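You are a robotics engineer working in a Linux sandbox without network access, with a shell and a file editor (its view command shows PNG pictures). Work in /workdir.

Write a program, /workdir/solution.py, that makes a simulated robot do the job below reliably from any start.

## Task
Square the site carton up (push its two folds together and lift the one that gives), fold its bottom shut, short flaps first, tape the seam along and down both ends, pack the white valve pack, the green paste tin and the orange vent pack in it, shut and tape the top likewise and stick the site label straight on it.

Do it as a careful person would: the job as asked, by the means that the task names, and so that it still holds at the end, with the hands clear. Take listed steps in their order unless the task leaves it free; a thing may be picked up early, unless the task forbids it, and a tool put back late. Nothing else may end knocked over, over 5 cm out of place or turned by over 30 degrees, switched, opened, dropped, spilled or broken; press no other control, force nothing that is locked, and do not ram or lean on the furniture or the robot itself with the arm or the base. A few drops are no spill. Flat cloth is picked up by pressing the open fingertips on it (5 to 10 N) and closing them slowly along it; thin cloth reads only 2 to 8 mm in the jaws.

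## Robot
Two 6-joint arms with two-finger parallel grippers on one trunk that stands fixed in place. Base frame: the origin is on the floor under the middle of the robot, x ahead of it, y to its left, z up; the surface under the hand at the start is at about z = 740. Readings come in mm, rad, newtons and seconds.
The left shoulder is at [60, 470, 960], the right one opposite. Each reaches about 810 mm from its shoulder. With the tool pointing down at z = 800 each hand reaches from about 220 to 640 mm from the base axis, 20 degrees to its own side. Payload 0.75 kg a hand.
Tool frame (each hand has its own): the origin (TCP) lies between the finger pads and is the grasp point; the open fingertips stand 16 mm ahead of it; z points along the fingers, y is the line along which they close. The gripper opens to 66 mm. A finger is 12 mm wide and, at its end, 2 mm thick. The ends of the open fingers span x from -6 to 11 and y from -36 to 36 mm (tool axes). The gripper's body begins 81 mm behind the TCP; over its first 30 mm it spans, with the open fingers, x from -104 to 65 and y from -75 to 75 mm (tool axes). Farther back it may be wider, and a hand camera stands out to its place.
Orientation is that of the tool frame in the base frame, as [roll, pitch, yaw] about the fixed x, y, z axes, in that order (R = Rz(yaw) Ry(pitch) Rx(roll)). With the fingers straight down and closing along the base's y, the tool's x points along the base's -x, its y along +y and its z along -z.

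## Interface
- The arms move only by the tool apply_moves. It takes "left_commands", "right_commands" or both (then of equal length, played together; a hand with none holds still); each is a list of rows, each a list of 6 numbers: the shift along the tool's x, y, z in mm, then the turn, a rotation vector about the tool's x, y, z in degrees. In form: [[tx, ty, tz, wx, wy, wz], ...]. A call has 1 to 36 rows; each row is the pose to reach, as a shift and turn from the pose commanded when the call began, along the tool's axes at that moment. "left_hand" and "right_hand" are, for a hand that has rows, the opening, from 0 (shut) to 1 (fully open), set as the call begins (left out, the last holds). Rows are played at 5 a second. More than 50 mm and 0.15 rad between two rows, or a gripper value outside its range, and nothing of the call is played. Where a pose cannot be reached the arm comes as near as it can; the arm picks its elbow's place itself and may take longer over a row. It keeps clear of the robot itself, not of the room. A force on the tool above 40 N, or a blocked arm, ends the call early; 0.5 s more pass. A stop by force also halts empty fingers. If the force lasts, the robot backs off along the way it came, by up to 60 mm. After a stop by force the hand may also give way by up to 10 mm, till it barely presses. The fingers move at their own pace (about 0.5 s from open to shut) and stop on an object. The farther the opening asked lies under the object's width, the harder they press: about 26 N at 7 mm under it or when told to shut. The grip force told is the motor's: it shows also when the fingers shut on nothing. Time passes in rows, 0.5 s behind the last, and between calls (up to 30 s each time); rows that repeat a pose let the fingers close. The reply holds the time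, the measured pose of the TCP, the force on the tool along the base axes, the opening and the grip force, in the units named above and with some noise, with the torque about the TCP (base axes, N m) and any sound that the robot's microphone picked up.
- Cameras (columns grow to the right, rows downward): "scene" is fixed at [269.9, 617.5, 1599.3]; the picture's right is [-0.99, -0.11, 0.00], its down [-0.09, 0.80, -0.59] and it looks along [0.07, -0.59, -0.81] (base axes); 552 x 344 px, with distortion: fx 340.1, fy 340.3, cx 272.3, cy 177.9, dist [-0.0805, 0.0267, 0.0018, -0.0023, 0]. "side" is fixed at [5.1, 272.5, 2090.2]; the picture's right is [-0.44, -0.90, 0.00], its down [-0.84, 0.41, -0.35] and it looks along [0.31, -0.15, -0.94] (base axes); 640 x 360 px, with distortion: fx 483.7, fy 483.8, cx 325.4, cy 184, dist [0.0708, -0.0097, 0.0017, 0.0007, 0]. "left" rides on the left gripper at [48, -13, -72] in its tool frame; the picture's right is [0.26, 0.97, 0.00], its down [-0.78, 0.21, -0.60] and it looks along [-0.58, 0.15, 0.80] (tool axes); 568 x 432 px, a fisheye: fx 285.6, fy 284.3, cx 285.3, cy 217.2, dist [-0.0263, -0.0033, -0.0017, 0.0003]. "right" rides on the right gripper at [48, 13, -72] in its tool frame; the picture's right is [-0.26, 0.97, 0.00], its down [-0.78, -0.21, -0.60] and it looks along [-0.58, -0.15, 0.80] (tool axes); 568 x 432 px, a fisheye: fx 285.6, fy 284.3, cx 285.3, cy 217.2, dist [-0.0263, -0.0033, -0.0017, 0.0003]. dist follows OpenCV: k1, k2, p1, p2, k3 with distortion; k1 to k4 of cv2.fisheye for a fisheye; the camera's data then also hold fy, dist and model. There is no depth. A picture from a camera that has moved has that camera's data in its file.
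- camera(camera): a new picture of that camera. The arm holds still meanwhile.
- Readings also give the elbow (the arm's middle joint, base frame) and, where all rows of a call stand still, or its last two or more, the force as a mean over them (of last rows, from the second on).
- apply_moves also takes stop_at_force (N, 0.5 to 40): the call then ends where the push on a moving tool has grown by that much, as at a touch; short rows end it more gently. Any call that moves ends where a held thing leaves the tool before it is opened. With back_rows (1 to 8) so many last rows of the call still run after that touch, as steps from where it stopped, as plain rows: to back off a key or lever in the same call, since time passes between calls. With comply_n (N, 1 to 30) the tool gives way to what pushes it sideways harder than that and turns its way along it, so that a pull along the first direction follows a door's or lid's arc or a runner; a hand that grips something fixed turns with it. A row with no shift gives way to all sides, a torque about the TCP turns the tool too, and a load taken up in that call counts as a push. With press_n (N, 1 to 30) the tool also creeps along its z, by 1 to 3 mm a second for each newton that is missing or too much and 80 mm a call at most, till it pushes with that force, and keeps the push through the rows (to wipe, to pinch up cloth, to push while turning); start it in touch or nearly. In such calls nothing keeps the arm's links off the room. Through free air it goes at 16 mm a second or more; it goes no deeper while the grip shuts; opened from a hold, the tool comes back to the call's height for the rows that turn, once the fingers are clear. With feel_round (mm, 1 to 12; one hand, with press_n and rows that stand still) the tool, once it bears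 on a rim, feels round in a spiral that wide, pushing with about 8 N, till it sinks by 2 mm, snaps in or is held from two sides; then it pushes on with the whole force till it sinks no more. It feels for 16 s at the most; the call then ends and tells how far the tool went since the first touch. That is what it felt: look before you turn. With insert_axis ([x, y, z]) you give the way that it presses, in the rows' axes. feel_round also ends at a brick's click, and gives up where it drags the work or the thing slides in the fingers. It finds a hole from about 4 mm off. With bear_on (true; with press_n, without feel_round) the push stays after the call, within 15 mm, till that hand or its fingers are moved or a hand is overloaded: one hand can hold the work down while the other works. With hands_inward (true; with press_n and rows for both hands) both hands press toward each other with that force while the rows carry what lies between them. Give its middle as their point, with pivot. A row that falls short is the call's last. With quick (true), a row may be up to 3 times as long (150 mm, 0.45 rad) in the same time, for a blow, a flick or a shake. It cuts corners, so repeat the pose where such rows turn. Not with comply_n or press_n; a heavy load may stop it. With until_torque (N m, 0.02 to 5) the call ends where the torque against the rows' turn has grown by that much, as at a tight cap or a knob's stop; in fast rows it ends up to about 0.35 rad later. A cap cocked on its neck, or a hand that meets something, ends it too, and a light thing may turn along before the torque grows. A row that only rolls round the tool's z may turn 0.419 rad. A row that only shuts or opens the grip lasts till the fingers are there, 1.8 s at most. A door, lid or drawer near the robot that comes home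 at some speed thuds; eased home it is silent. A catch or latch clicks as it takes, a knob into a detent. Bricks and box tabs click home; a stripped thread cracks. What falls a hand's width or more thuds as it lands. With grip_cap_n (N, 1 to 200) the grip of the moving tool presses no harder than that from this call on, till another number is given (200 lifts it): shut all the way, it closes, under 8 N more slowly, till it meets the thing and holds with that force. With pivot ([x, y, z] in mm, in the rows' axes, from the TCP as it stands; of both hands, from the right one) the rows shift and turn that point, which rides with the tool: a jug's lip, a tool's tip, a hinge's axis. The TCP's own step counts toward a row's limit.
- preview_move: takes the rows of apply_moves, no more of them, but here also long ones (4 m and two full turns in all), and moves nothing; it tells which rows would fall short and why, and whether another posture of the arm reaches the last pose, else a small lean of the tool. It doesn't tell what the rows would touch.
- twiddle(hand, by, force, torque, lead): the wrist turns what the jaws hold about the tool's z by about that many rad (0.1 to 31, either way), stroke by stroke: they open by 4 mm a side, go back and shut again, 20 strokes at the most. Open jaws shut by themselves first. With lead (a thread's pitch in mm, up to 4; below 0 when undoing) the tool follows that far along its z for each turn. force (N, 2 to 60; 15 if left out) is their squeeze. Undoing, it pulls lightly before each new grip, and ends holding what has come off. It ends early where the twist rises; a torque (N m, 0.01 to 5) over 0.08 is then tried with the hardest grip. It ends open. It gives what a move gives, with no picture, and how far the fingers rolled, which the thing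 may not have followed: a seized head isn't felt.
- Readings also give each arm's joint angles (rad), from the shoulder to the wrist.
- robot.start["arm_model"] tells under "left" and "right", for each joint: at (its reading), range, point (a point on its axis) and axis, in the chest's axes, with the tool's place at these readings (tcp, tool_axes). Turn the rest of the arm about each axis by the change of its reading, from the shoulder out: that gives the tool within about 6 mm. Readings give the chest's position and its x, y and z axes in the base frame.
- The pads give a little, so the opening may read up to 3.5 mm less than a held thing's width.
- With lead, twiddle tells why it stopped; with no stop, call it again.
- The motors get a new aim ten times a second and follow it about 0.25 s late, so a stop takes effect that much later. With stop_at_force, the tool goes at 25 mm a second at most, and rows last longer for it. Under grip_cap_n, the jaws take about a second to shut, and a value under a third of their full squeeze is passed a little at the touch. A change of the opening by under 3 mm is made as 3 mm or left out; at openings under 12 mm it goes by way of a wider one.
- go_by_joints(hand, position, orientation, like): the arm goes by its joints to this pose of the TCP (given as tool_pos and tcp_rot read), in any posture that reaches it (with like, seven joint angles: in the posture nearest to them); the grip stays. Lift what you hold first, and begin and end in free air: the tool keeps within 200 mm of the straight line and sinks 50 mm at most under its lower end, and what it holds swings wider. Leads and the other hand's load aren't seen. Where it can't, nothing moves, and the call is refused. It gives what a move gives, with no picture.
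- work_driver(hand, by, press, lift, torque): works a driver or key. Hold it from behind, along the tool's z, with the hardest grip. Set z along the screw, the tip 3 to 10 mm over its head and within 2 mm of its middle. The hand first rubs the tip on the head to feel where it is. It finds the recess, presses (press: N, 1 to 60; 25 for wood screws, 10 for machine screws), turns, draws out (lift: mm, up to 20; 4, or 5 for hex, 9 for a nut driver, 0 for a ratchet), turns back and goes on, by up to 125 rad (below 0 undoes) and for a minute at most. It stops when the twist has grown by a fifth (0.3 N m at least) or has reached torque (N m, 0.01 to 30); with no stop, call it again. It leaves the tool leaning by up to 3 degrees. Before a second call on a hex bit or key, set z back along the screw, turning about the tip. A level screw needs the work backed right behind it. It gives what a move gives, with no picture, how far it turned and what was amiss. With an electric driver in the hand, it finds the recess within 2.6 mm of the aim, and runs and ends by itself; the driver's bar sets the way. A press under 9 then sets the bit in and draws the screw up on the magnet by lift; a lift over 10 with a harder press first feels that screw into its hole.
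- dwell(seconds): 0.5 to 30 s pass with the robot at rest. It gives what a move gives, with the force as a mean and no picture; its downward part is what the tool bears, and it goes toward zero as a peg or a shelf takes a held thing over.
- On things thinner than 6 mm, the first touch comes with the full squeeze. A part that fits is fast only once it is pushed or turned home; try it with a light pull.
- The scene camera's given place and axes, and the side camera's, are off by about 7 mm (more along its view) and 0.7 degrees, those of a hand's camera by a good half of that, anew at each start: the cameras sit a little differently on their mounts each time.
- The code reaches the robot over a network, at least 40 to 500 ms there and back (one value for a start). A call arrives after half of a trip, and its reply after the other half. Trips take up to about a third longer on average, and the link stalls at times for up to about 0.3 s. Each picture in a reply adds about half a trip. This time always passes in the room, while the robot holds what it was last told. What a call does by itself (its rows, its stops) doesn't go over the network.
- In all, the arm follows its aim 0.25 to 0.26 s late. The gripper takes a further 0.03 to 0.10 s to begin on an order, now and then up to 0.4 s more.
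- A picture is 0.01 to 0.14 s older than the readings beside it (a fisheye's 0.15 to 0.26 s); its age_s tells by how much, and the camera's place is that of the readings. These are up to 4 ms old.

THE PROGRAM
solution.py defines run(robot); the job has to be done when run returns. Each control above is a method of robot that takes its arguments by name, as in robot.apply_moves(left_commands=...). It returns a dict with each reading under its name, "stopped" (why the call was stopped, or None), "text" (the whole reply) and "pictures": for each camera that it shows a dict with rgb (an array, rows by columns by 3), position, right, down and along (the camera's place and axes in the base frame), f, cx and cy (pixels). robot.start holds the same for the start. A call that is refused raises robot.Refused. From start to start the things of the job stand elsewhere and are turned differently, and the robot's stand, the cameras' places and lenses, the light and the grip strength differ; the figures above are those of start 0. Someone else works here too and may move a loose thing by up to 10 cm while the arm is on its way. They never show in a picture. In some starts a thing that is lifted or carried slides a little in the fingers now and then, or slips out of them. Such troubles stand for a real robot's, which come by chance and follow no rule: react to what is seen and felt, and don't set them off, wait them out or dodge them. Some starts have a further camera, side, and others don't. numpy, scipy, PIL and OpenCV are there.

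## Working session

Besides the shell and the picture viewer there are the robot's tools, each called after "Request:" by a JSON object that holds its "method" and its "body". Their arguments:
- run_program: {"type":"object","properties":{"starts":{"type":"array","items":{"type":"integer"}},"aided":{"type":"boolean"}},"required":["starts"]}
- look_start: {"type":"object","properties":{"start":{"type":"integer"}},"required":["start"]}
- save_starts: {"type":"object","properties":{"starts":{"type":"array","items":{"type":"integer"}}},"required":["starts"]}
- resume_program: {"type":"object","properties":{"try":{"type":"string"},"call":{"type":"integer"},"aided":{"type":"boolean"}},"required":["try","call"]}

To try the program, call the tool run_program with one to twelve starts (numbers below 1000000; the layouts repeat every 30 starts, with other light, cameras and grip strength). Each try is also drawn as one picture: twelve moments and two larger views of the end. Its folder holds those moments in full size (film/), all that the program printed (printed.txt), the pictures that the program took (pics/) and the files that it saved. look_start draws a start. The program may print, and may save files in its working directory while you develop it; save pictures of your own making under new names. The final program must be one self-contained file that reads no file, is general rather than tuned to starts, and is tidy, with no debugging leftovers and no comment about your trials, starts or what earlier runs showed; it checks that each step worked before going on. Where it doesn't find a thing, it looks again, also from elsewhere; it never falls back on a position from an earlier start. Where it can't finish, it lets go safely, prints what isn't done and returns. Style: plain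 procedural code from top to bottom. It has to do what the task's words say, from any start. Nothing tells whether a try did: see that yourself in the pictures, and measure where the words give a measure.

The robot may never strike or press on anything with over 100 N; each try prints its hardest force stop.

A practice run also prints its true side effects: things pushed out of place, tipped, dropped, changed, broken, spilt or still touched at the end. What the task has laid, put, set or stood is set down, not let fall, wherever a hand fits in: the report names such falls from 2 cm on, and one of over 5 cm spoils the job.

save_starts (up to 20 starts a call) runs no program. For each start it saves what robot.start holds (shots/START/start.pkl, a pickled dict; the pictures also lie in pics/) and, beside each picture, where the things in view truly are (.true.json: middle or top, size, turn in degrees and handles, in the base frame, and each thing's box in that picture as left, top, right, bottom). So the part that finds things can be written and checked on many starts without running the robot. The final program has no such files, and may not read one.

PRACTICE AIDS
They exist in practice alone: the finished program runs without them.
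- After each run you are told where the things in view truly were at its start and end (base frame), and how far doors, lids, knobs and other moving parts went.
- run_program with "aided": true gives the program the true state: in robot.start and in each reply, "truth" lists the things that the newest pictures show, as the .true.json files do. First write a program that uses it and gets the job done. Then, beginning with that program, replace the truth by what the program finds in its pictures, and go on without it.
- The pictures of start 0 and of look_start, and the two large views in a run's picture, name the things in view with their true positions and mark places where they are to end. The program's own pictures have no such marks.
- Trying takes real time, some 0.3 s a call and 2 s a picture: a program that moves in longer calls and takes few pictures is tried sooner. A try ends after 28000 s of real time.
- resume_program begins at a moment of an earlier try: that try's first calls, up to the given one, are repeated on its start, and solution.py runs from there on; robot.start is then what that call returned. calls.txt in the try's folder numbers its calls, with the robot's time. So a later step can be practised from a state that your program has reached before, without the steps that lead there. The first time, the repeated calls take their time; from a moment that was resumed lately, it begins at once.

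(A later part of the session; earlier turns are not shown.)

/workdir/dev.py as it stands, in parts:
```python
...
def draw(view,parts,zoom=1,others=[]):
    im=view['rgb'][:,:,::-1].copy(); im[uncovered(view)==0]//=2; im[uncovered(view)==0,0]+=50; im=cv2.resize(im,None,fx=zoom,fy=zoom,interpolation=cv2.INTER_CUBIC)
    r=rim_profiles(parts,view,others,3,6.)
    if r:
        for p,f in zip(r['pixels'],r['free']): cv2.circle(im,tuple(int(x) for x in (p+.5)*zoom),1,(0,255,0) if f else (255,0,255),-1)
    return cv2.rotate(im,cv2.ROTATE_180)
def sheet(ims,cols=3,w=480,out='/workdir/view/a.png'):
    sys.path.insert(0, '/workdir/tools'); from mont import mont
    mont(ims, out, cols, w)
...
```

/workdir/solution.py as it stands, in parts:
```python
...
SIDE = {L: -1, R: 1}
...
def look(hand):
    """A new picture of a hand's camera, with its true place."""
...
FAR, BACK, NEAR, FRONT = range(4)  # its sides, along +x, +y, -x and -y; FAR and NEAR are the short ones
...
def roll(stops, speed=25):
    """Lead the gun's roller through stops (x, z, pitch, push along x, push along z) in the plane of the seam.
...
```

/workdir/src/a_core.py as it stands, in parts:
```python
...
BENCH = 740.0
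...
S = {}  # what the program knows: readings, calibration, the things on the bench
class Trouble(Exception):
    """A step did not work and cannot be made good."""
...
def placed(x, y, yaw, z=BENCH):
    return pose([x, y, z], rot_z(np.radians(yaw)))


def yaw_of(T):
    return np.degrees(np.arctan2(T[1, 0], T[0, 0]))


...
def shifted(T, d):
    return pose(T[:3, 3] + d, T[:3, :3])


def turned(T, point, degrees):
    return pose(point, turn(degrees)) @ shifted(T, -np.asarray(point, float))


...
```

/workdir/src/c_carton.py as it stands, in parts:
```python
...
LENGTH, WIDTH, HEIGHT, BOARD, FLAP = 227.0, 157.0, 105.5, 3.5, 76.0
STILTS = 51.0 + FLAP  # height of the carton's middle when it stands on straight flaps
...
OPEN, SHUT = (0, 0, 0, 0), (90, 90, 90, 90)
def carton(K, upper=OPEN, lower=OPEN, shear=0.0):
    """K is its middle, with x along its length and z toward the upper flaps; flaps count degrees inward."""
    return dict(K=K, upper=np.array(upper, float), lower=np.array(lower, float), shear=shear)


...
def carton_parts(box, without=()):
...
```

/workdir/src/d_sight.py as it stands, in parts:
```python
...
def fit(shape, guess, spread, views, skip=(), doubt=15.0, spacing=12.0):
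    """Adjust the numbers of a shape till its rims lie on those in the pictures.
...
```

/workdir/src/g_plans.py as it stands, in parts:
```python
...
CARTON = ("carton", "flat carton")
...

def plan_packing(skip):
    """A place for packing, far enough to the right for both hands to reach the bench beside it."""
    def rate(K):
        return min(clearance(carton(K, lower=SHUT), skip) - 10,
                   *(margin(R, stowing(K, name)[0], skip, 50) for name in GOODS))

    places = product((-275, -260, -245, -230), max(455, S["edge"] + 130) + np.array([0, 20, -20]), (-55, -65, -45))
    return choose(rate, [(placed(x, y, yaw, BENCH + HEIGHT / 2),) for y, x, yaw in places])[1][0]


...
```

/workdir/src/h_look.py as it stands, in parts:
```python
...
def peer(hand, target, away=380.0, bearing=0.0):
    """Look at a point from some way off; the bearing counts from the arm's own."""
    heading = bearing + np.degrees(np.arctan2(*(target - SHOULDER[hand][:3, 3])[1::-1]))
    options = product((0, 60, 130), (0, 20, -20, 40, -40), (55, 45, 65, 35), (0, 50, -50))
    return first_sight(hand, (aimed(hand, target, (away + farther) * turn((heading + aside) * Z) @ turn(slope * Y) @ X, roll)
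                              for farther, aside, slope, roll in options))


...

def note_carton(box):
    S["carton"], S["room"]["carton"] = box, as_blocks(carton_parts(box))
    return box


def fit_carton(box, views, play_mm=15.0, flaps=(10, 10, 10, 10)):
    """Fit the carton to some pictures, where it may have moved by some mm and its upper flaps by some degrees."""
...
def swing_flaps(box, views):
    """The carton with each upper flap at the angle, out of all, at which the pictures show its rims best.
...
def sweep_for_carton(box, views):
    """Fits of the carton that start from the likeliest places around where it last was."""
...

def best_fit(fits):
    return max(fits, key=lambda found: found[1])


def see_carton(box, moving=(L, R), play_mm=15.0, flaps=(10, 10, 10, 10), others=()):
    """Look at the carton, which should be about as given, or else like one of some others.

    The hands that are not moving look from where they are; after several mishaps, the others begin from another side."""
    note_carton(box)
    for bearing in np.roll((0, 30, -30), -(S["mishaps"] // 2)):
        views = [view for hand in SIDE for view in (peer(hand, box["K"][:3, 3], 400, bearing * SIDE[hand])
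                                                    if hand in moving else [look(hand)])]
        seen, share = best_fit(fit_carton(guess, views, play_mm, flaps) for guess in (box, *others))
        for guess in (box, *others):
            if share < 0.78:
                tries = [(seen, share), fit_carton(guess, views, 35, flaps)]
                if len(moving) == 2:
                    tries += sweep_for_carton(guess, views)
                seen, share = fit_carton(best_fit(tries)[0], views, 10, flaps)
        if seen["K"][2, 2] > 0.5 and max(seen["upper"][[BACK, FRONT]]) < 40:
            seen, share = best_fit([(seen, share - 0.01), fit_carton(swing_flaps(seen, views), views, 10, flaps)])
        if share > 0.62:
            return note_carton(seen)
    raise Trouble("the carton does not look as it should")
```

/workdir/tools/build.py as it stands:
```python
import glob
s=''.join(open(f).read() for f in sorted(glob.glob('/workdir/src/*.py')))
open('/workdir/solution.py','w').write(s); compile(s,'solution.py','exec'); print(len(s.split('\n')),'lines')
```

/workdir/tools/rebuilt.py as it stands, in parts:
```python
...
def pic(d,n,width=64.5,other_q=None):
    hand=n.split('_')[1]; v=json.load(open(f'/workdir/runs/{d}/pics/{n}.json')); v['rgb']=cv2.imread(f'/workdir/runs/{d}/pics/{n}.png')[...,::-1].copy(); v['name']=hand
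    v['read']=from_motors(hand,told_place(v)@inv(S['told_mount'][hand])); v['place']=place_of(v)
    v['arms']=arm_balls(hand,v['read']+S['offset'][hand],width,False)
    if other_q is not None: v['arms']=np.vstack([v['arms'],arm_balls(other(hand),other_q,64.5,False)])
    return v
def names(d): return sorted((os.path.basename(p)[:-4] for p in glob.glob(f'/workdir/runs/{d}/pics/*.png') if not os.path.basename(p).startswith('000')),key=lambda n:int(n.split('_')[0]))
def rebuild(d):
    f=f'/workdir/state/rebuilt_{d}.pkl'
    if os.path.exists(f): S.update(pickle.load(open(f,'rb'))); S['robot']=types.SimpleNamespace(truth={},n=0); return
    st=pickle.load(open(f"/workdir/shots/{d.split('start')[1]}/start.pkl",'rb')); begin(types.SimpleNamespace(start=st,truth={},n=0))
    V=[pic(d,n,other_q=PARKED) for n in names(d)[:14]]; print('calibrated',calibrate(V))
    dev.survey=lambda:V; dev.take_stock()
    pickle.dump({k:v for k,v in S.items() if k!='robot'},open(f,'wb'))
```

View /workdir/view/sheet.png

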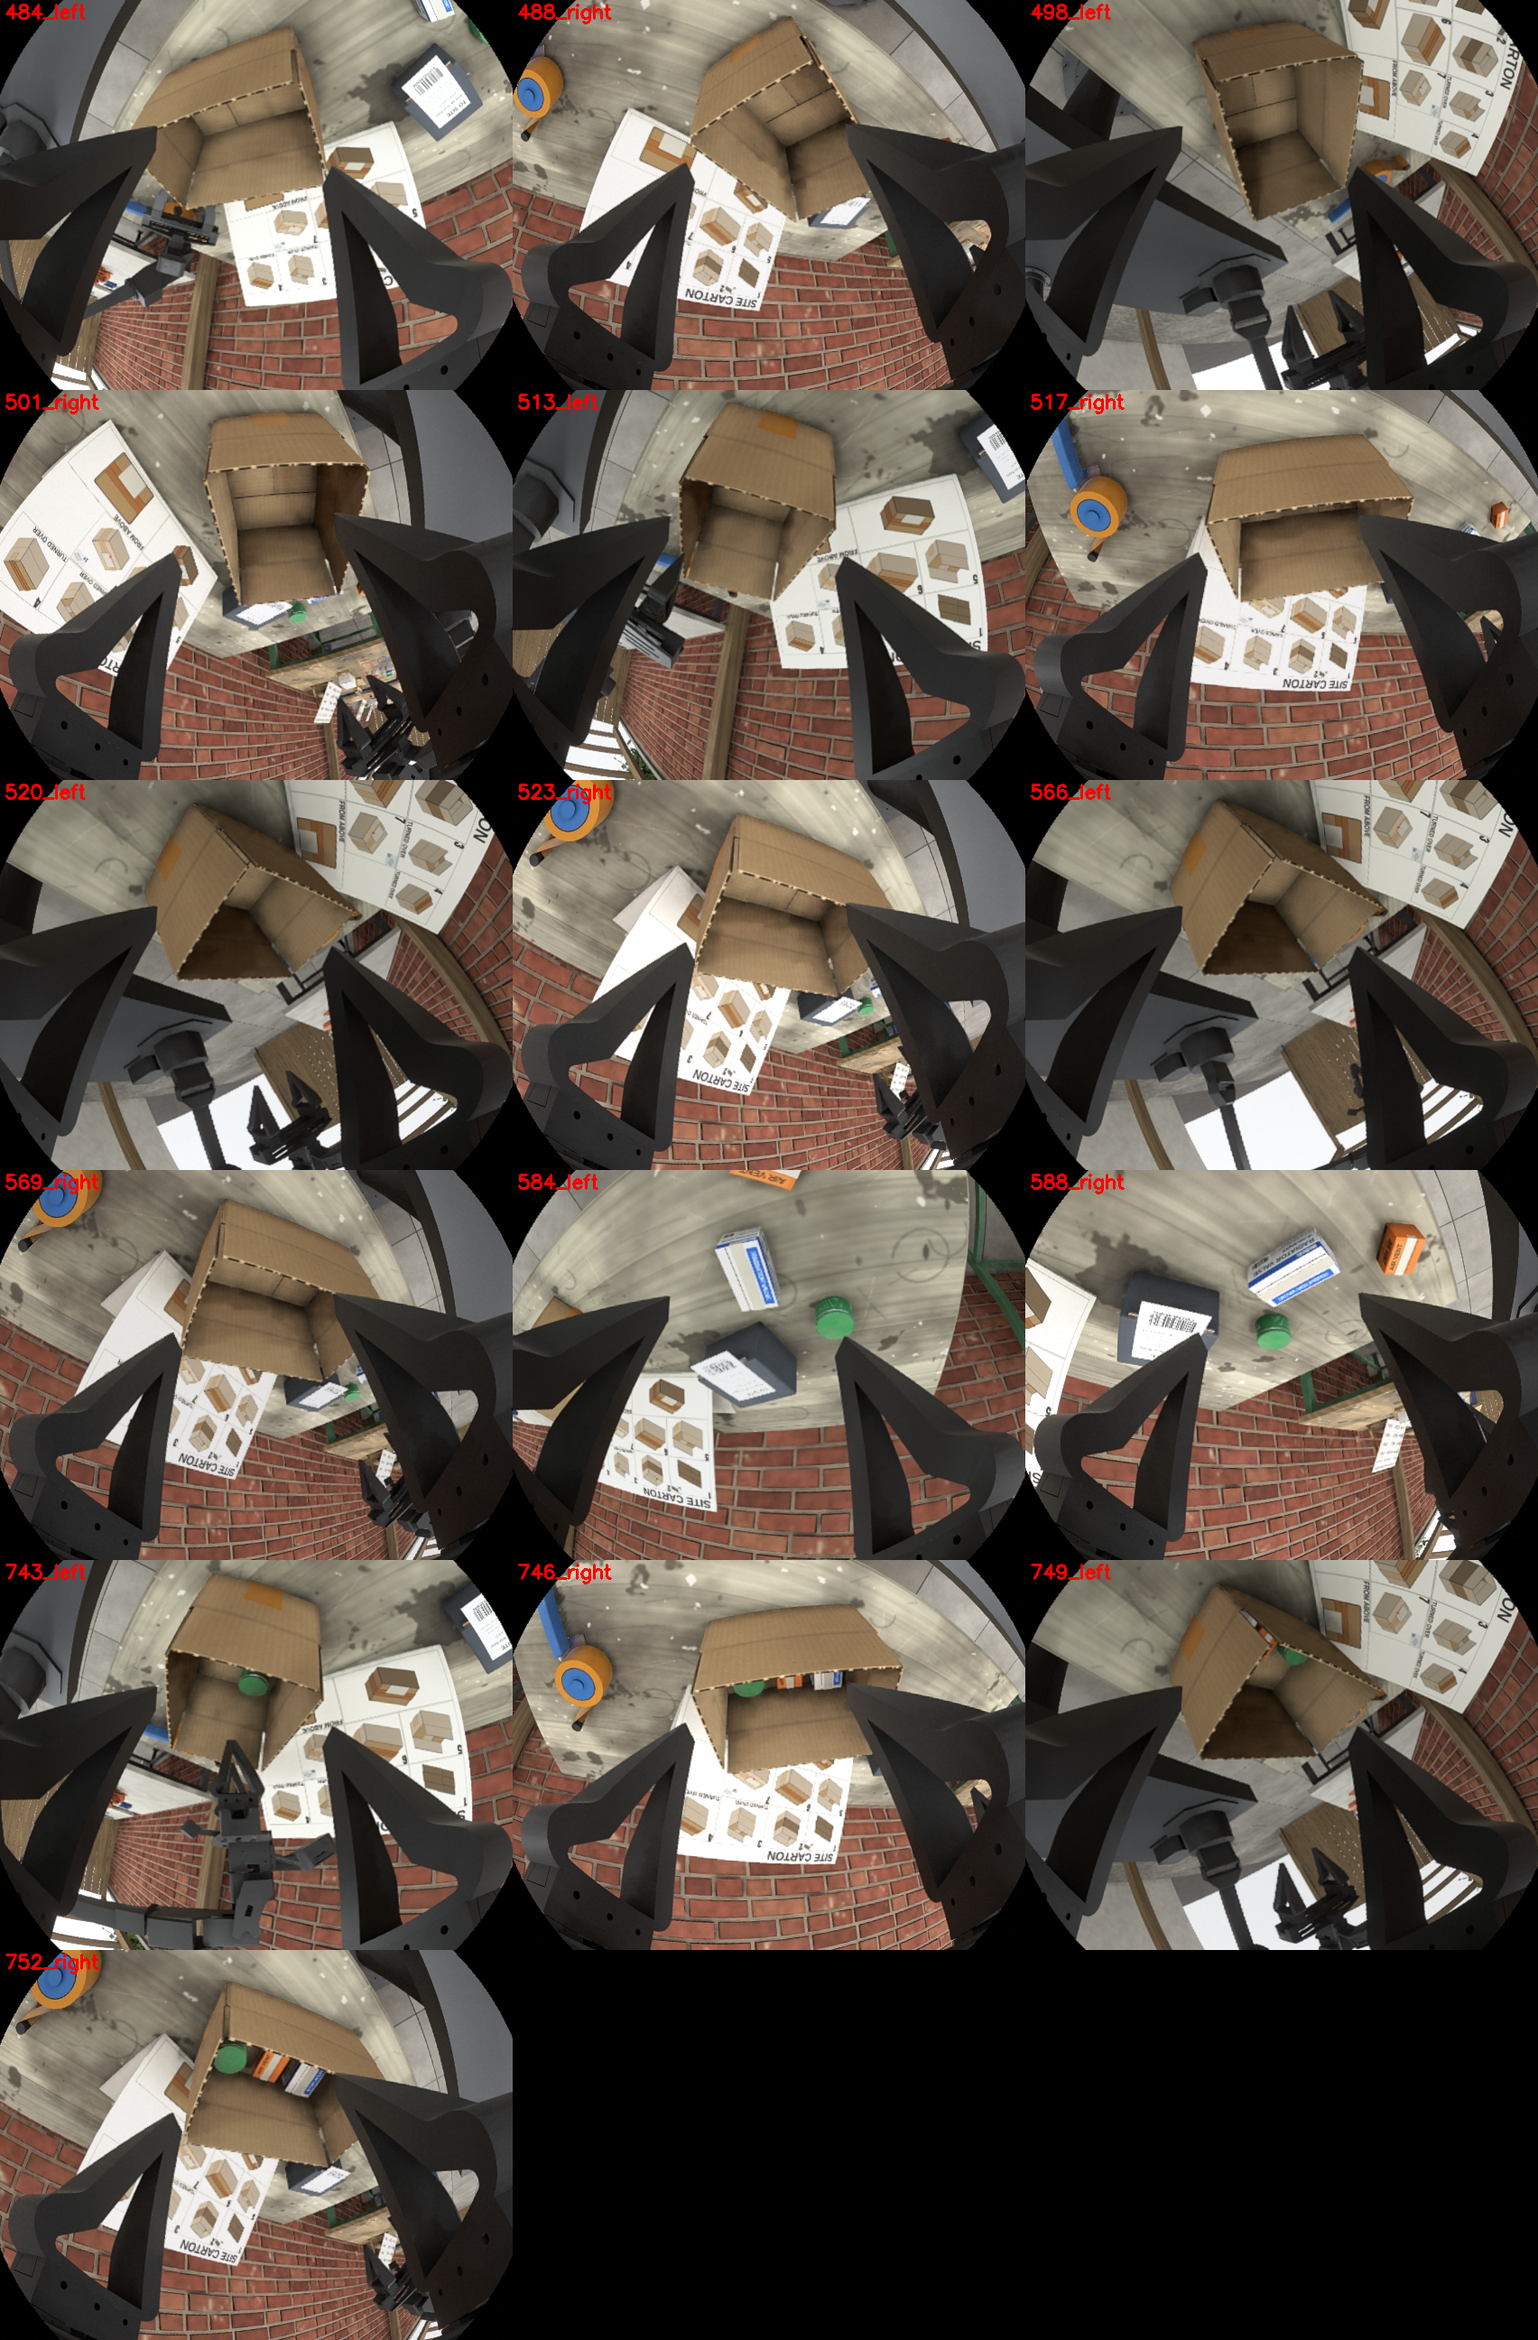

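```bash
cd /workdir && cat > /tmp/d185.py <<'EOF'
import sys; sys.path.insert(0,'/workdir/tools')
from rebuilt import *
d='128_start185'; rebuild(d)
print(S['white'], S['room'].keys())
N=names(d)
ims=[]
def upr(x,y,yaw): return carton(placed(x,y,yaw,BENCH+HEIGHT/2),OPEN,SHUT)
for a,b,g in (('484_left','488_right',None),('491_left','494_right',None),('498_left','501_right',None),('513_left','517_right',1),('520_left','523_right',1),('527_left','530_right',1),('566_left','569_right',1),('743_left','746_right',1),('749_left','752_right',1),('755_left','758_right',1)):
    V=[pic(d,a),pic(d,b)]
    box=upr(434,-230,-65)
    if not g: box=best_fit(sweep_for_carton(upr(434,-200,-20),V))[0]
    box,share=fit_carton(box,V,25)
    box,share=fit_carton(box,V,10)
    print(a,box['K'][:3,3].round(),round(yaw_of(box['K'])),box['upper'].round(),round(share,2),[round(fit_carton(box,[v],5)[1],2) for v in V])
    if g: ims+=[draw(v,carton_parts(box),2) for v in V]
sheet(ims[:6],3,640)
EOF
python3 /tmp/d185.py
```

```text
calibrated True
{'right': array([146., 139., 123.], dtype=float32), 'left': array([152., 148., 131.], dtype=float32)} dict_keys(['bench', 'stand', 'flat carton', 'feeder', 'tape gun', 'leaflet', 'valve pack', 'paste tin', 'vent pack'])
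484_left [ 447. -105.  793.] -24 [ 27.  -1. -24.  -6.] 0.3 [np.float64(0.44), np.float64(0.2)]
491_left [ 416. -176.  793.] -24 [39. -0.  1. -4.] 0.38 [np.float64(0.23), np.float64(0.47)]
498_left [ 447. -107.  793.] -25 [11. -3. -0. -6.] 0.3 [np.float64(0.5), np.float64(0.09)]
513_left [ 437. -227.  792.] -67 [-2.  0. -3.  1.] 0.63 [np.float64(0.63), np.float64(0.93)]
520_left [ 441. -232.  791.] -64 [ 1. -3. -5.  6.] 0.47 [np.float64(0.78), np.float64(0.82)]
527_left [ 436. -226.  793.] -66 [-3.  2.  4. -1.] 0.58 [np.float64(0.69), np.float64(0.88)]
566_left [ 441. -229.  791.] -64 [-1. -1. -4.  6.] 0.45 [np.float64(0.86), np.float64(0.81)]
743_left [ 436. -224.  793.] -67 [-3. -0. -3.  1.] 0.59 [np.float64(0.55), np.float64(0.93)]
749_left [ 441. -224.  792.] -64 [-2. -1. -4.  5.] 0.45 [np.float64(0.86), np.float64(0.79)]
755_left [ 435. -223.  793.] -66 [-3.  1.  4.  0.] 0.6 [np.float64(0.75), np.float64(0.83)]
```

View /workdir/view/a.png

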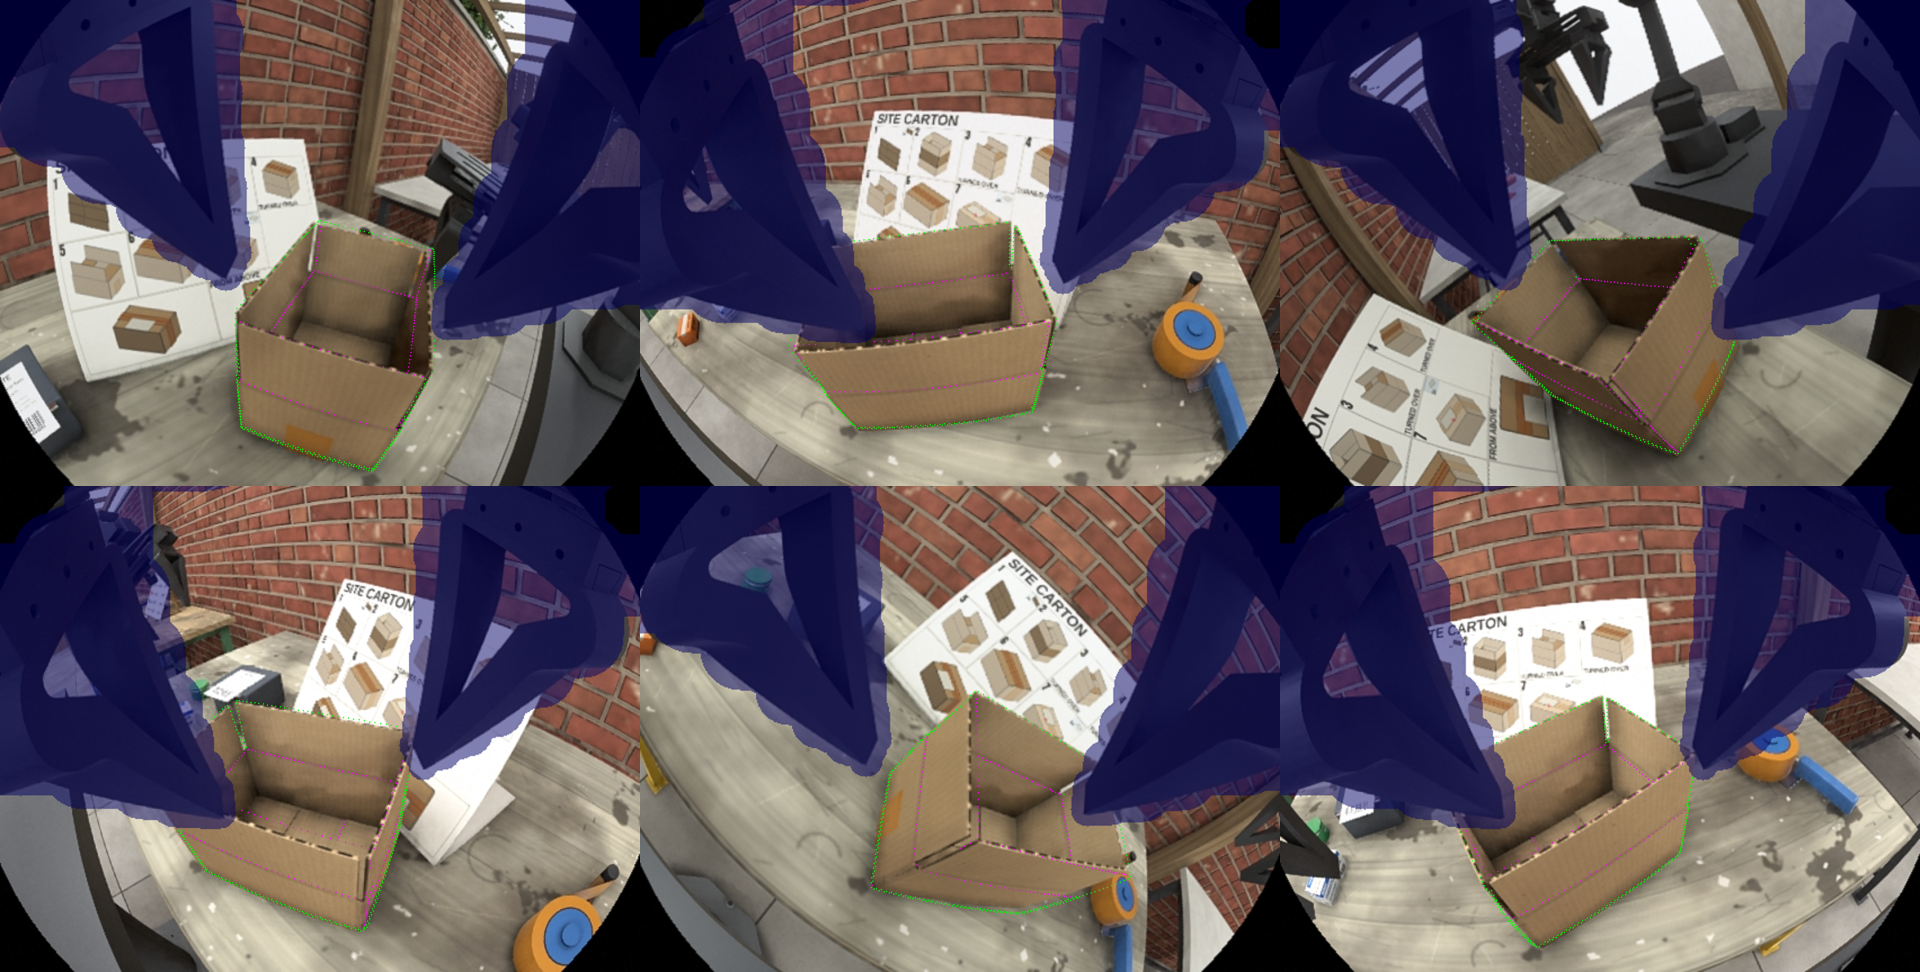

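```bash
cd /workdir && cat > /tmp/d185b.py <<'EOF'
import sys; sys.path.insert(0,'/workdir/tools')
from rebuilt import *
d='128_start185'; rebuild(d)
def upr(x,y,yaw): return carton(placed(x,y,yaw,BENCH+HEIGHT/2),OPEN,SHUT)
for a in ('513_left','517_right','520_left','523_right','527_left','530_right','743_left','746_right','749_left','752_right','755_left','758_right'):
    v=pic(d,a)
    box,share=fit_carton(upr(434,-230,-65),[v],15,(2,2,2,2))
    box,share=fit_carton(box,[v],15,(2,2,2,2))
    K=box['K']
    p,s,_=fit(lambda p: carton_parts(dict(box,K=shifted(turned(K,K[:3,3],p[3]*Z),p[:3]))),np.zeros(4),[15,15,15,5],[v],CARTON,10)
    print(a,box['K'][:3,3].round(),round(yaw_of(box['K']),1),box['upper'].round(),round(share,2),'| free z',(K[:3,3]+p[:3]).round(),round(yaw_of(K)+p[3],1),round(s,2))
EOF
python3 /tmp/d185b.py; grep -n "def calibrate" -B62 -A62 src/*.py | cut -d- -f3- | cut -c1-135 | head -170; python3 - <<'EOF'
import re
s=open('/workdir/src/g_plans.py').read()
i=s.index('def plan_packing'); print(s[i-1500:i+1500])
EOF
```

```text
513_left [ 439. -225.  792.] -64.2 [ 2.  1. -2.  4.] 0.7 | free z [ 439. -225.  791.] -64.1 0.73
517_right [ 437. -229.  793.] -64.5 [-0.  1. -0. -1.] 0.92 | free z [ 437. -229.  793.] -64.5 0.92
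520_left [ 441. -222.  793.] -64.0 [ 0. -1.  0.  5.] 0.85 | free z [ 441. -222.  792.] -64.0 0.85
523_right [ 438. -233.  793.] -64.5 [-0. -0. -1. -0.] 0.81 | free z [ 438. -233.  793.] -64.5 0.81
527_left [ 441. -226.  792.] -64.2 [ 0.  4. -3. -1.] 0.74 | free z [ 441. -226.  792.] -64.3 0.74
530_right [ 436. -229.  793.] -64.5 [-1.  1.  1. -1.] 0.9 | free z [ 436. -229.  792.] -64.5 0.9
743_left [ 438. -221.  792.] -64.0 [ 1. -0. -2.  4.] 0.7 | free z [ 438. -221.  792.] -64.0 0.68
746_right [ 436. -226.  793.] -64.2 [ 0. -0.  0. -1.] 0.9 | free z [ 436. -226.  793.] -64.2 0.9
749_left [ 439. -219.  792.] -63.9 [ 0. -2.  0.  4.] 0.84 | free z [ 439. -219.  792.] -63.9 0.86
752_right [ 437. -230.  793.] -64.0 [ 1. -2. -1.  0.] 0.84 | free z [ 437. -230.  793.] -64.0 0.84
755_left [ 439. -221.  792.] -64.5 [ 0.  3. -2. -2.] 0.67 | free z [ 439. -222.  792.] -64.5 0.71
758_right [ 435. -226.  793.] -64.6 [-1.  0.  1. -1.] 0.88 | free z [ 435. -226.  792.] -64.6 0.89
    rows, columns = view["rgb"].shape[:2]
    u, v = pixels[..., 0], pixels[..., 1]
    inside = (u > rim) & (v > rim) & (u < columns - 1 - rim) & (v < rows - 1 - rim)
    if view["model"] == "fisheye":
        inside &= np.hypot(u - view["cx"], v - view["cy"]) < 0.98 * view["f"] - rim
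    return inside


def grid(corner, right, down, columns, rows):
    return (np.asarray(corner, float) + np.arange(columns)[None, :, None] * np.asarray(right, float)
            + np.arange(rows)[:, None, None] * np.asarray(down, float))


def sampled(view, points, image=None):
    """What a picture shows at an array (rows, columns, 3) of points, and which of them are in it."""
    pixels = project(view, points).astype(np.float32)
    image = view["rgb"] if image is None else image
    return cv2.remap(image, pixels[..., 0], pixels[..., 1], cv2.INTER_LINEAR), in_picture(view, pixels)


# ---------------------------------------------------------------- calibration

SURVEY = np.radians([[-26, 10, 110, 61, 65, 99], [53, 7, 100, 4, 60, 83], [34, 29, 74, 34, 82, 42],
                     [47, 46, 59, -35, 83, -120], [66, 25, 86, -48, 99, -111], [36, -32, 154, -66, 50, -48],
                     [-57, -23, 141, 54, 66, 8]])


def bench_marks(view):
    """Marks in the grain of the bench: their places on it, their looks and their rays in the camera."""
    eye = view["place"][:3, 3]
    points = grid([230, eye[1] - 450, BENCH], X, Y, 620, 900)
    flat, inside = sampled(view, points)
    inside &= np.linalg.norm(points - eye, axis=2) < 1.9 * (eye[2] - BENCH)
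    grey = cv2.GaussianBlur(cv2.cvtColor(flat, cv2.COLOR_RGB2GRAY), (0, 0), 0.8)
    sift = cv2.SIFT_create(contrastThreshold=0.008, edgeThreshold=8)
    found = sift.detect(grey, cv2.erode(inside.astype(np.uint8), np.ones((9, 9))))
    found = sorted({k.pt: k for k in found}.values(), key=lambda k: -k.response)[:1500]
    if len(found) < 12:
        return None
    for k in found:
        k.angle = 0
    found, looks = sift.compute(grey, found)
    places = points[0, 0] + np.array([[*k.pt, 0] for k in found])
    return places, looks, at(inv(view["place"]), places)


def shared_marks(a, b, reach):
    """Rays to the marks that two pictures have in common."""
    unlike = (a[1] ** 2).sum(1)[:, None] + (b[1] ** 2).sum(1) - 2 * a[1] @ b[1].T
    unlike[np.hypot(a[0][:, :1] - b[0][:, 0], a[0][:, 1:2] - b[0][:, 1]) > reach] = 1e9
    partner, best = unlike.argmin(1), np.partition(unlike, 1, axis=1)
    i = np.flatnonzero((best[:, 0] < 0.7 * best[:, 1]) & (best[:, 0] < 260 ** 2)
                       & (unlike.argmin(0)[partner] == np.arange(len(partner))))
    if len(i) < 12:
        return None
    _, fits = cv2.findHomography(a[0][i, :2], b[0][partner[i], :2], cv2.RANSAC, 1.5)
    if fits is None or fits.sum() < 12:
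        return None
    i = i[fits.ravel() > 0]
    return a[2][i], b[2][partner[i]]


src/a_core.py:497:def calibrate(views):
    """Find the errors of joints, hand cameras and shoulders that make all pictures of the bench agree."""
    spread = np.tile([1, 0.7, 0.5, 2, 1.5, 2.5, 4, 4, 4, 0.35, 0.35, 0.35, 2, 2.5, 2, 0.3, 0.5, 0.01], 2)

    def adopt(errors):
        for hand, e in zip(SIDE, errors.reshape(2, -1)):
            S["offset"][hand] = np.radians(e[:6])
            S["mount"][hand] = shifted(spun(e[9:12]) @ S["told_mount"][hand], e[6:9])
            S["shoulder"][hand] = SHOULDER[hand] @ pose(e[12:15], turn(e[15:]))
        for view in views:
            view["place"] = place_of(view)

    def mismatch(errors):
        adopt(errors)
        places = np.array([view["place"] for view in views])
        hits, ranges = [], 0
        for index, ray in ((first, rays_a), (second, rays_b)):
            way = np.einsum("nij,nj->ni", places[index, :3, :3], ray)
            way *= ((BENCH - places[index, 2, 3]) / way[:, 2])[:, None]
            hits.append(places[index, :2, 3] + way[:, :2])
            ranges = ranges + np.linalg.norm(way, axis=1)
        return (hits[0] - hits[1]) * (600 / ranges)[:, None]

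    errors = np.zeros(36)
    for reach, scales in ((110, (30, 10, 4, 2, 1)), (6, (1, 0.7, 0.7))):
        marks = [bench_marks(view) for view in views]
        pairs = [(i, j, shared_marks(marks[i], marks[j], reach))
                 for i in range(len(views)) for j in range(i) if marks[i] and marks[j]]
        pairs = [p for p in pairs if p[2]]
        if sum(views[i]["name"] != views[j]["name"] for i, j, _ in pairs) < 2 or len(pairs) < len(views):
            return False
        first, second = (np.concatenate([[p[k]] * len(p[2][0]) for p in pairs]) for k in (0, 1))
        rays_a, rays_b = (np.vstack([p[2][k] for p in pairs]) for k in (0, 1))
        share = np.concatenate([[min(1.0, 30 / len(p[2][0]))] * len(p[2][0]) for p in pairs])
        for scale in scales:
            for _ in range(2):
                miss = mismatch(errors)
                weight = np.repeat(share / (scale ** 2 + (miss ** 2).sum(1)), 2)
                slope = np.column_stack([(mismatch(errors + d) - miss).ravel() * 1e3 for d in np.eye(36) / 1e3])
                errors = errors - np.linalg.solve(slope.T @ (slope * weight[:, None]) + np.diag(spread ** -2.0),
                                                  slope.T @ (miss.ravel() * weight) + errors / spread ** 2)
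        left_over = np.median(np.linalg.norm(mismatch(errors), axis=1))
    for hand in SIDE:
        S["aim"][hand] = joints(hand)
    return left_over < 1.5


def survey():
    """Look the bench over with both hand cameras and calibrate the arms on what they saw."""
    views = []
    swing({hand: PARKED for hand in SIDE})
    for extra in (0.0, 0.12):
        for hand in SIDE:
            for q in SURVEY:
                swing({hand: q - [extra, 0, extra / 2, 0, 0, 2 * extra]})
                views.append(look(hand))
            swing({hand: PARKED})
        if calibrate(views):
            return views
    raise Trouble("the arms could not be calibrated on the bench")
, 3], -36, BENCH + HEIGHT / 2), skip)[0]))

    options = product((-10, 0, -20, 10), max(400, S["edge"] + 95) + np.array([0, -15, 15]), (-130, -100, -160, -190))
    return choose(rate, sorted(options, key=lambda o: abs(o[0] + 10) + abs(o[2] + 130) / 3))


def plan_shift(box, K, skip=CARTON):
    """The right hand's ways onto a long flap, with the standing carton to K, and off it."""
    def way(side, *grip):
        entry = onto_flap(box, side, *grip)
        carrying = [W @ inv(box["K"]) @ entry[-1] for W in shifting(box["K"], K)[1:]]
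        return entry, carrying, onto_flap(dict(box, K=K), side, *grip)[-2::-1]

    def rate(side, *grip):
        return margin(R, sum(way(side, *grip), []), skip, 36) if abs(box["upper"][side]) < 17 else -99.0

    rating, option = choose(rate, product((FRONT, BACK), (0,), (10, 0), (1, -1)))
    return rating, way(*option)


def peeling(skew):
    """The left hand's way to the label on the feeder and off with it."""
    return [S["at"]["feeder"] @ pose(d) @ label_grip(skew) for d in ([-40, 0, 75], [0, 0, 75], [-40, 0, 81], [-45, 0, 165])]


def plan_label(K, skip=CARTON):
    shut = as_blocks(carton_parts(carton(K, SHUT, SHUT)))
    return choose(lambda skew: min(margin(L, peeling(skew), (*skip, "feeder"), 24, extra=shut),
                                   margin(L, [laying(K, *step, skew) for step in ((-28, 60), (-44, 6), (-100, 30))],
                                          skip, 7)),
                  product((0, 14, -14, 28, -28)))


def plan_packing(skip):
    """A place for packing, far enough to the right for both hands to reach the bench beside it."""
    def rate(K):
        return min(clearance(carton(K, lower=SHUT), skip) - 10,
                   *(margin(R, stowing(K, name)[0], skip, 50) for name in GOODS))

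    places = product((-275, -260, -245, -230), max(455, S["edge"] + 130) + np.array([0, 20, -20]), (-55, -65, -45))
    return choose(rate, [(placed(x, y, yaw, BENCH + HEIGHT / 2),) for y, x, yaw in places])[1][0]


def plan_work(height, skip):
    return choose(lambda K: worst((lambda: rate_work(K, skip), lambda: plan_label(K, skip)[0] if height < HEIGHT else 99)),
                  work_places(height))[1][0]
```

```bash
cd /workdir && python3 - <<'EOF'
p='src/h_look.py'; s=open(p).read()
s=s.replace('''def best_fit(fits):
''','''def reconciled(box, views, flaps):
    """The fit after the cameras, each of which may be a few mm off, have been shifted to agree on the carton's middle."""
    middles = np.array([fit_carton(box, [view], 10, flaps)[0]["K"][:3, 3] for view in views])
    agreeing = [dict(view, place=shifted(view["place"], np.clip(middles.mean(0) - middle, -6, 6)))
                for view, middle in zip(views, middles)]
    return fit_carton(box, agreeing, 10, flaps)


def best_fit(fits):
''')
s=s.replace('''        if share > 0.62:
            return note_carton(seen)
    raise Trouble("the carton does not look as it should")''','''        if share > 0.62:
            return note_carton(seen)
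        doubtful.append((seen, views))
    seen, share = best_fit(reconciled(seen, views, flaps) for seen, views in doubtful)
    if share < 0.72:
        raise Trouble("the carton does not look as it should")
    return note_carton(seen)''')
s=s.replace('''    note_carton(box)
    for bearing in np.roll''','''    note_carton(box)
    doubtful = []
    for bearing in np.roll''')
open(p,'w').write(s)
EOF
awk 'length>125{print FILENAME": "FNR": "$0}' src/*.py; grep -n "def lever_out" -A22 src/j_square.py; head -30 dev.py
cat > /tmp/d185c.py <<'EOF'
import sys; sys.path.insert(0,'/workdir/tools')
from rebuilt import *
d='128_start185'; rebuild(d)
def upr(x,y,yaw,up=OPEN): return carton(placed(x,y,yaw,BENCH+HEIGHT/2),up,SHUT)
for a,b in (('513_left','517_right'),('520_left','523_right'),('527_left','530_right'),('743_left','746_right'),('749_left','752_right'),('755_left','758_right')):
    V=[pic(d,a),pic(d,b)]; out=[]
    for g in (upr(434,-230,-65),upr(434,-230,-65,SHUT),upr(434,-230,-65,(70,0,70,0)),upr(434,-230,-65,(0,0,70,0)),upr(434,-230,-65,(87,45,87,45)),upr(434,-160,-20),carton(placed(434,-230,-65,BENCH+STILTS))):
        box,share=fit_carton(g,V,15)
        r,s=reconciled(box,V,(10,10,10,10)); out.append(f'{share:.2f}>{s:.2f}')
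        if len(out)==1: first=(r['K'][:3,3].round(),round(yaw_of(r['K']),1),r['upper'].round())
    print(a,*first,out)
EOF
python3 /tmp/d185c.py
```

```text
src/j_square.py: 114:     way = [B @ at_fold(fold_line(angle), -tilt, 0, 1, -12) for angle, tilt in ((box["shear"] / 2 + 90, 40), (90, 30), (90, 1))]
109:def lever_out(box):
110-    """Free a right fingertip from the slit of the raised fold, by rocking the hand over its other fingertip."""
111-    B = lying_on(box)
112-    note_carton(lying(B, 90))
113-    travel(L, PARKED, width=66)
114-    way = [B @ at_fold(fold_line(angle), -tilt, 0, 1, -12) for angle, tilt in ((box["shear"] / 2 + 90, 40), (90, 30), (90, 1))]
115-    way += [turned(way[-1], at(way[-1], TIP + 12 * Y), -by * B[:3, 1]) for by in (8, 16, 24)]
116-    follow({R: [T for T in way if leeway(inverse(R, T)) > 1]}, 30, push={R: -3 * Z})
117-    ease_off(R, 60)
118-
119-
120-def fold_over():
121-    """Take the raised fold between the right fingers and bring it so far over that the tube springs back square."""
122-    box = S["carton"]
123-    start, B = box["shear"] + 90, lying_on(box)
124-    stop = plan_stop(B, tilts=(47, 43, 39, 35), way=UNDER_WALL)[1]
125-    backing = [stop_finger(B, *stop, *step) for step in UNDER_WALL]
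126-    travel(L, backing[0], then=backing, width=0)
127-    follow({L: backing[1:]}, 50)
128-    travel(R, fold_fork(B, start, 45), width=24)
129-    follow({R: [fold_fork(B, start, 8)]}, 40)
130-    way = np.linspace(start, max(start, stop[0] + 55), 7)  # till the left wall comes up to the left gripper's body
131-    follow({R: [fold_fork(B, a, b) for a, b in zip(way, (4, 3, 2, 1, 0, 0, 0))]}, 40, push={R: -2 * B[:3, 0] - 2 * Z})
"""development harness: loads src/*.py into one namespace, logs calls, saves checkpoints for resume"""
import glob, pickle, os, json, sys, time, traceback
for _f in sorted(glob.glob('/workdir/src/*.py')):
    exec(compile(open(_f).read(), _f, 'exec'), globals())
np.set_printoptions(precision=1, suppress=True, linewidth=200)
NM={'flat carton':'site carton','feeder':'site label','tape gun':'blue tape gun','leaflet':'carton leaflet','valve pack':'white valve pack','paste tin':'green paste tin','vent pack':'orange vent pack'}
LOG=[None]
def log(*a):
    s=' '.join(f'{x:.1f}' if isinstance(x,float) else str(x) for x in a)
    if LOG[0]: LOG[0].write(f"{S['robot'].n:4d} {s}\n"); LOG[0].flush()
    else: print(s)
SKIP=('play','follow','swing','g','bear','set_grip','where','<lambda>','<listcomp>','go','run','settle','look','<module>','wrapped')
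def where():
    return '/'.join([f.name for f in traceback.extract_stack() if f.name not in SKIP and '/workdir/src' in f.filename][-2:])
class Counted:
    def __init__(s, robot, n=0): s.r = robot; s.n = n; s.start = robot.start; s.Refused = robot.Refused; s.truth = {}; s.note(robot.start); s.fresh=[]
    def note(s, r):
        for t in r.get('truth') or []: s.truth[t['name']] = dict(t, call=s.n)
    def __getattr__(s, k):
        f = getattr(s.r, k)
        def g(**kw):
            s.n += 1; os.makedirs('replies',exist_ok=True)
            if s.n<=REPLAY[1]:
                src=os.path.realpath(f'/workdir/runs/{REPLAY[0]}/replies/{s.n}.pkl'); kind,r=pickle.load(open(src,'rb')); os.symlink(src,f'replies/{s.n}.pkl')
                assert kind==k,f'replay differs at {s.n}: {kind} was recorded, {k} is asked'
            else:
                r = f(**kw); r={a:b for a,b in r.items() if a!='pictures' or k=='camera'}; pickle.dump((k,r),open(f'replies/{s.n}.pkl','wb'))
            s.note(r); s.fresh = r.get('truth') or s.fresh
            if r.get('stopped'): log('  [stopped:', r['stopped'][:90], where(), ']')
            extra = [l[:150] for l in r.get('text', '').split('\n') if l and not l.startswith(('clock', 'left_', 'right_', 'chest', 'taken', 'left joints', 'right joints','stop','heard: rip'))]
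513_left [ 438. -227.  792.] -64.4 [ 0.  1. -2.  0.] ['0.60>0.76', '0.28>0.36', '0.48>0.63', '0.60>0.73', '0.30>0.36', '0.15>0.15', '0.45>0.40']
520_left [ 440. -228.  793.] -64.1 [ 1. -1. -0.  5.] ['0.47>0.83', '0.25>0.50', '0.37>0.72', '0.39>0.80', '0.27>0.53', '0.05>0.04', '0.43>0.46']
527_left [ 438. -227.  793.] -64.1 [-2.  4.  1. -1.] ['0.59>0.80', '0.31>0.48', '0.46>0.65', '0.56>0.78', '0.34>0.49', '0.07>0.05', '0.35>0.45']
743_left [ 437. -224.  792.] -64.3 [ 0. -0. -3.  1.] ['0.61>0.75', '0.29>0.36', '0.45>0.64', '0.57>0.75', '0.30>0.37', '0.13>0.14', '0.49>0.44']
749_left [ 438. -225.  792.] -64.1 [ 1. -2. -0.  5.] ['0.45>0.86', '0.25>0.51', '0.37>0.74', '0.43>0.83', '0.25>0.49', '0.06>0.07', '0.44>0.53']
755_left [ 437. -224.  792.] -64.1 [-1.  2.  1. -1.] ['0.58>0.82', '0.30>0.46', '0.46>0.64', '0.56>0.75', '0.33>0.48', '0.07>0.07', '0.34>0.53']
```

```bash
cd /workdir && python3 - <<'EOF'
p='src/h_look.py'; s=open(p).read()
i=s.index('def reconciled(')
s=s[:i]+'''def reconciled(box, views, flaps):
    """The pictures with their cameras, each of which may be a few mm off, shifted to agree on the carton's middle."""
    middles = np.array([fit_carton(box, [view], 10, flaps)[0]["K"][:3, 3] for view in views])
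    return [dict(view, place=shifted(view["place"], np.clip(middles.mean(0) - middle, -6, 6)))
            for view, middle in zip(views, middles)]


def best_fit(fits):
    return max(fits, key=lambda found: found[1])


def see_carton(box, moving=(L, R), play_mm=15.0, flaps=(10, 10, 10, 10), others=()):
    """Look at the carton, which should be about as given, or else like one of some others.

    The hands that are not moving look from where they are; after several mishaps, the others begin from another side."""
    def recognise(views):
        seen, share = best_fit(fit_carton(guess, views, play_mm, flaps) for guess in (box, *others))
        for guess in (box, *others):
            if share < 0.78:
                tries = [(seen, share), fit_carton(guess, views, 35, flaps)]
                if len(moving) == 2:
                    tries += sweep_for_carton(guess, views)
                seen, share = fit_carton(best_fit(tries)[0], views, 10, flaps)
        if seen["K"][2, 2] > 0.5 and max(seen["upper"][[BACK, FRONT]]) < 40:
            seen, share = best_fit([(seen, share - 0.01), fit_carton(swing_flaps(seen, views), views, 10, flaps)])
        return seen, share

    note_carton(box)
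    doubtful = []
    for bearing in np.roll((0, 30, -30), -(S["mishaps"] // 2)):
        views = [view for hand in SIDE for view in (peer(hand, box["K"][:3, 3], 400, bearing * SIDE[hand])
                                                    if hand in moving else [look(hand)])]
        seen, share = recognise(views)
        if share > 0.62:
            return note_carton(seen)
        doubtful.append((seen, views))
    seen, share = best_fit(recognise(reconciled(*sight, flaps)) for sight in doubtful)
    if share < 0.72:
        raise Trouble("the carton does not look as it should")
    return note_carton(seen)
'''
open(p,'w').write(s)
p='src/j_square.py'; s=open(p).read()
s=s.replace('''0, 1, -12) for angle, tilt in ((box["shear"] / 2 + 90, 40)''','''0, 1, -12)
           for angle, tilt in ((box["shear"] / 2 + 90, 40)''')
open(p,'w').write(s)
EOF
cat > /tmp/d185d.py <<'EOF'
import sys; sys.path.insert(0,'/workdir/tools')
from rebuilt import *
d='128_start185'; rebuild(d); S['mishaps']=0
for k in ('flat carton',): S['room'].pop(k,None)
def upr(x,y,yaw,up=OPEN): return carton(placed(x,y,yaw,BENCH+HEIGHT/2),up,SHUT)
N=names(d)
for first,oth in (('513_left',0),('743_left',0),('769_left',1),('875_left',1),(None,0)):
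    Q=N[N.index(first):][:6] if first else []
    dev.peer=lambda hand,*a:[pic(d,Q.pop(0))] if Q else []
    box=upr(440,-232,-65); t=time.time()
    sprung=[dict(box, upper=np.array(upper, float)) for upper in (OPEN, (0, 0, 70, 0), (70, 0, 70, 0), (87, 25, 87, 0), (87, 45, 87, 45), SHUT)] if oth else ()
    try:
        r=dev.see_carton(box,others=sprung,flaps=(15,)*4 if oth else (10,)*4); print(first,len(Q),r['K'][:3,3].round(),round(yaw_of(r['K']),1),r['upper'].round(),round(time.time()-t))
    except Trouble as e: print(first,e)
EOF
python3 /tmp/d185d.py; python3 tools/build.py; awk 'length>125' solution.py | wc -l; python3 -m pyflakes solution.py 2>&1 | head; diff solution.py old/solution_128.py
```

```text
513_left 4 [ 437. -227.  792.] -66.6 [-2.  0. -3.  1.] 2
743_left 0 [ 438. -225.  792.] -64.0 [ 1. -2. -0.  5.] 9
769_left 0 [ 438. -225.  793.] -64.0 [ 1. -3.  0.  5.] 35
875_left 0 [ 438. -225.  793.] -63.9 [ 1. -2. -0.  5.] 34
None the carton does not look as it should
2807 lines
0
python3.13: No module named pyflakes
1661,1667d1660
< def reconciled(box, views, flaps):
<     """The pictures with their cameras, each of which may be a few mm off, shifted to agree on the carton's middle."""
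<     middles = np.array([fit_carton(box, [view], 10, flaps)[0]["K"][:3, 3] for view in views])
<     return [dict(view, place=shifted(view["place"], np.clip(middles.mean(0) - middle, -6, 6)))
<             for view, middle in zip(views, middles)]
< 
< 
1676c1669,1672
<     def recognise(views):
---
>     note_carton(box)
>     for bearing in np.roll((0, 30, -30), -(S["mishaps"] // 2)):
>         views = [view for hand in SIDE for view in (peer(hand, box["K"][:3, 3], 400, bearing * SIDE[hand])
>                                                     if hand in moving else [look(hand)])]
1686,1693d1681
<         return seen, share
< 
<     note_carton(box)
<     doubtful = []
<     for bearing in np.roll((0, 30, -30), -(S["mishaps"] // 2)):
<         views = [view for hand in SIDE for view in (peer(hand, box["K"][:3, 3], 400, bearing * SIDE[hand])
<                                                     if hand in moving else [look(hand)])]
<         seen, share = recognise(views)
1696,1700c1684
<         doubtful.append((seen, views))
<     seen, share = best_fit(recognise(reconciled(*sight, flaps)) for sight in doubtful)
<     if share < 0.72:
<         raise Trouble("the carton does not look as it should")
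<     return note_carton(seen)
---
>     raise Trouble("the carton does not look as it should")
2190,2191c2174
<     way = [B @ at_fold(fold_line(angle), -tilt, 0, 1, -12)
<            for angle, tilt in ((box["shear"] / 2 + 90, 40), (90, 30), (90, 1))]
---
>     way = [B @ at_fold(fold_line(angle), -tilt, 0, 1, -12) for angle, tilt in ((box["shear"] / 2 + 90, 40), (90, 30), (90, 1))]
```

```bash
cd /workdir && cp solution.py old/solution_129.py && cp -r src old/src_129
```

```text
(no output)
```

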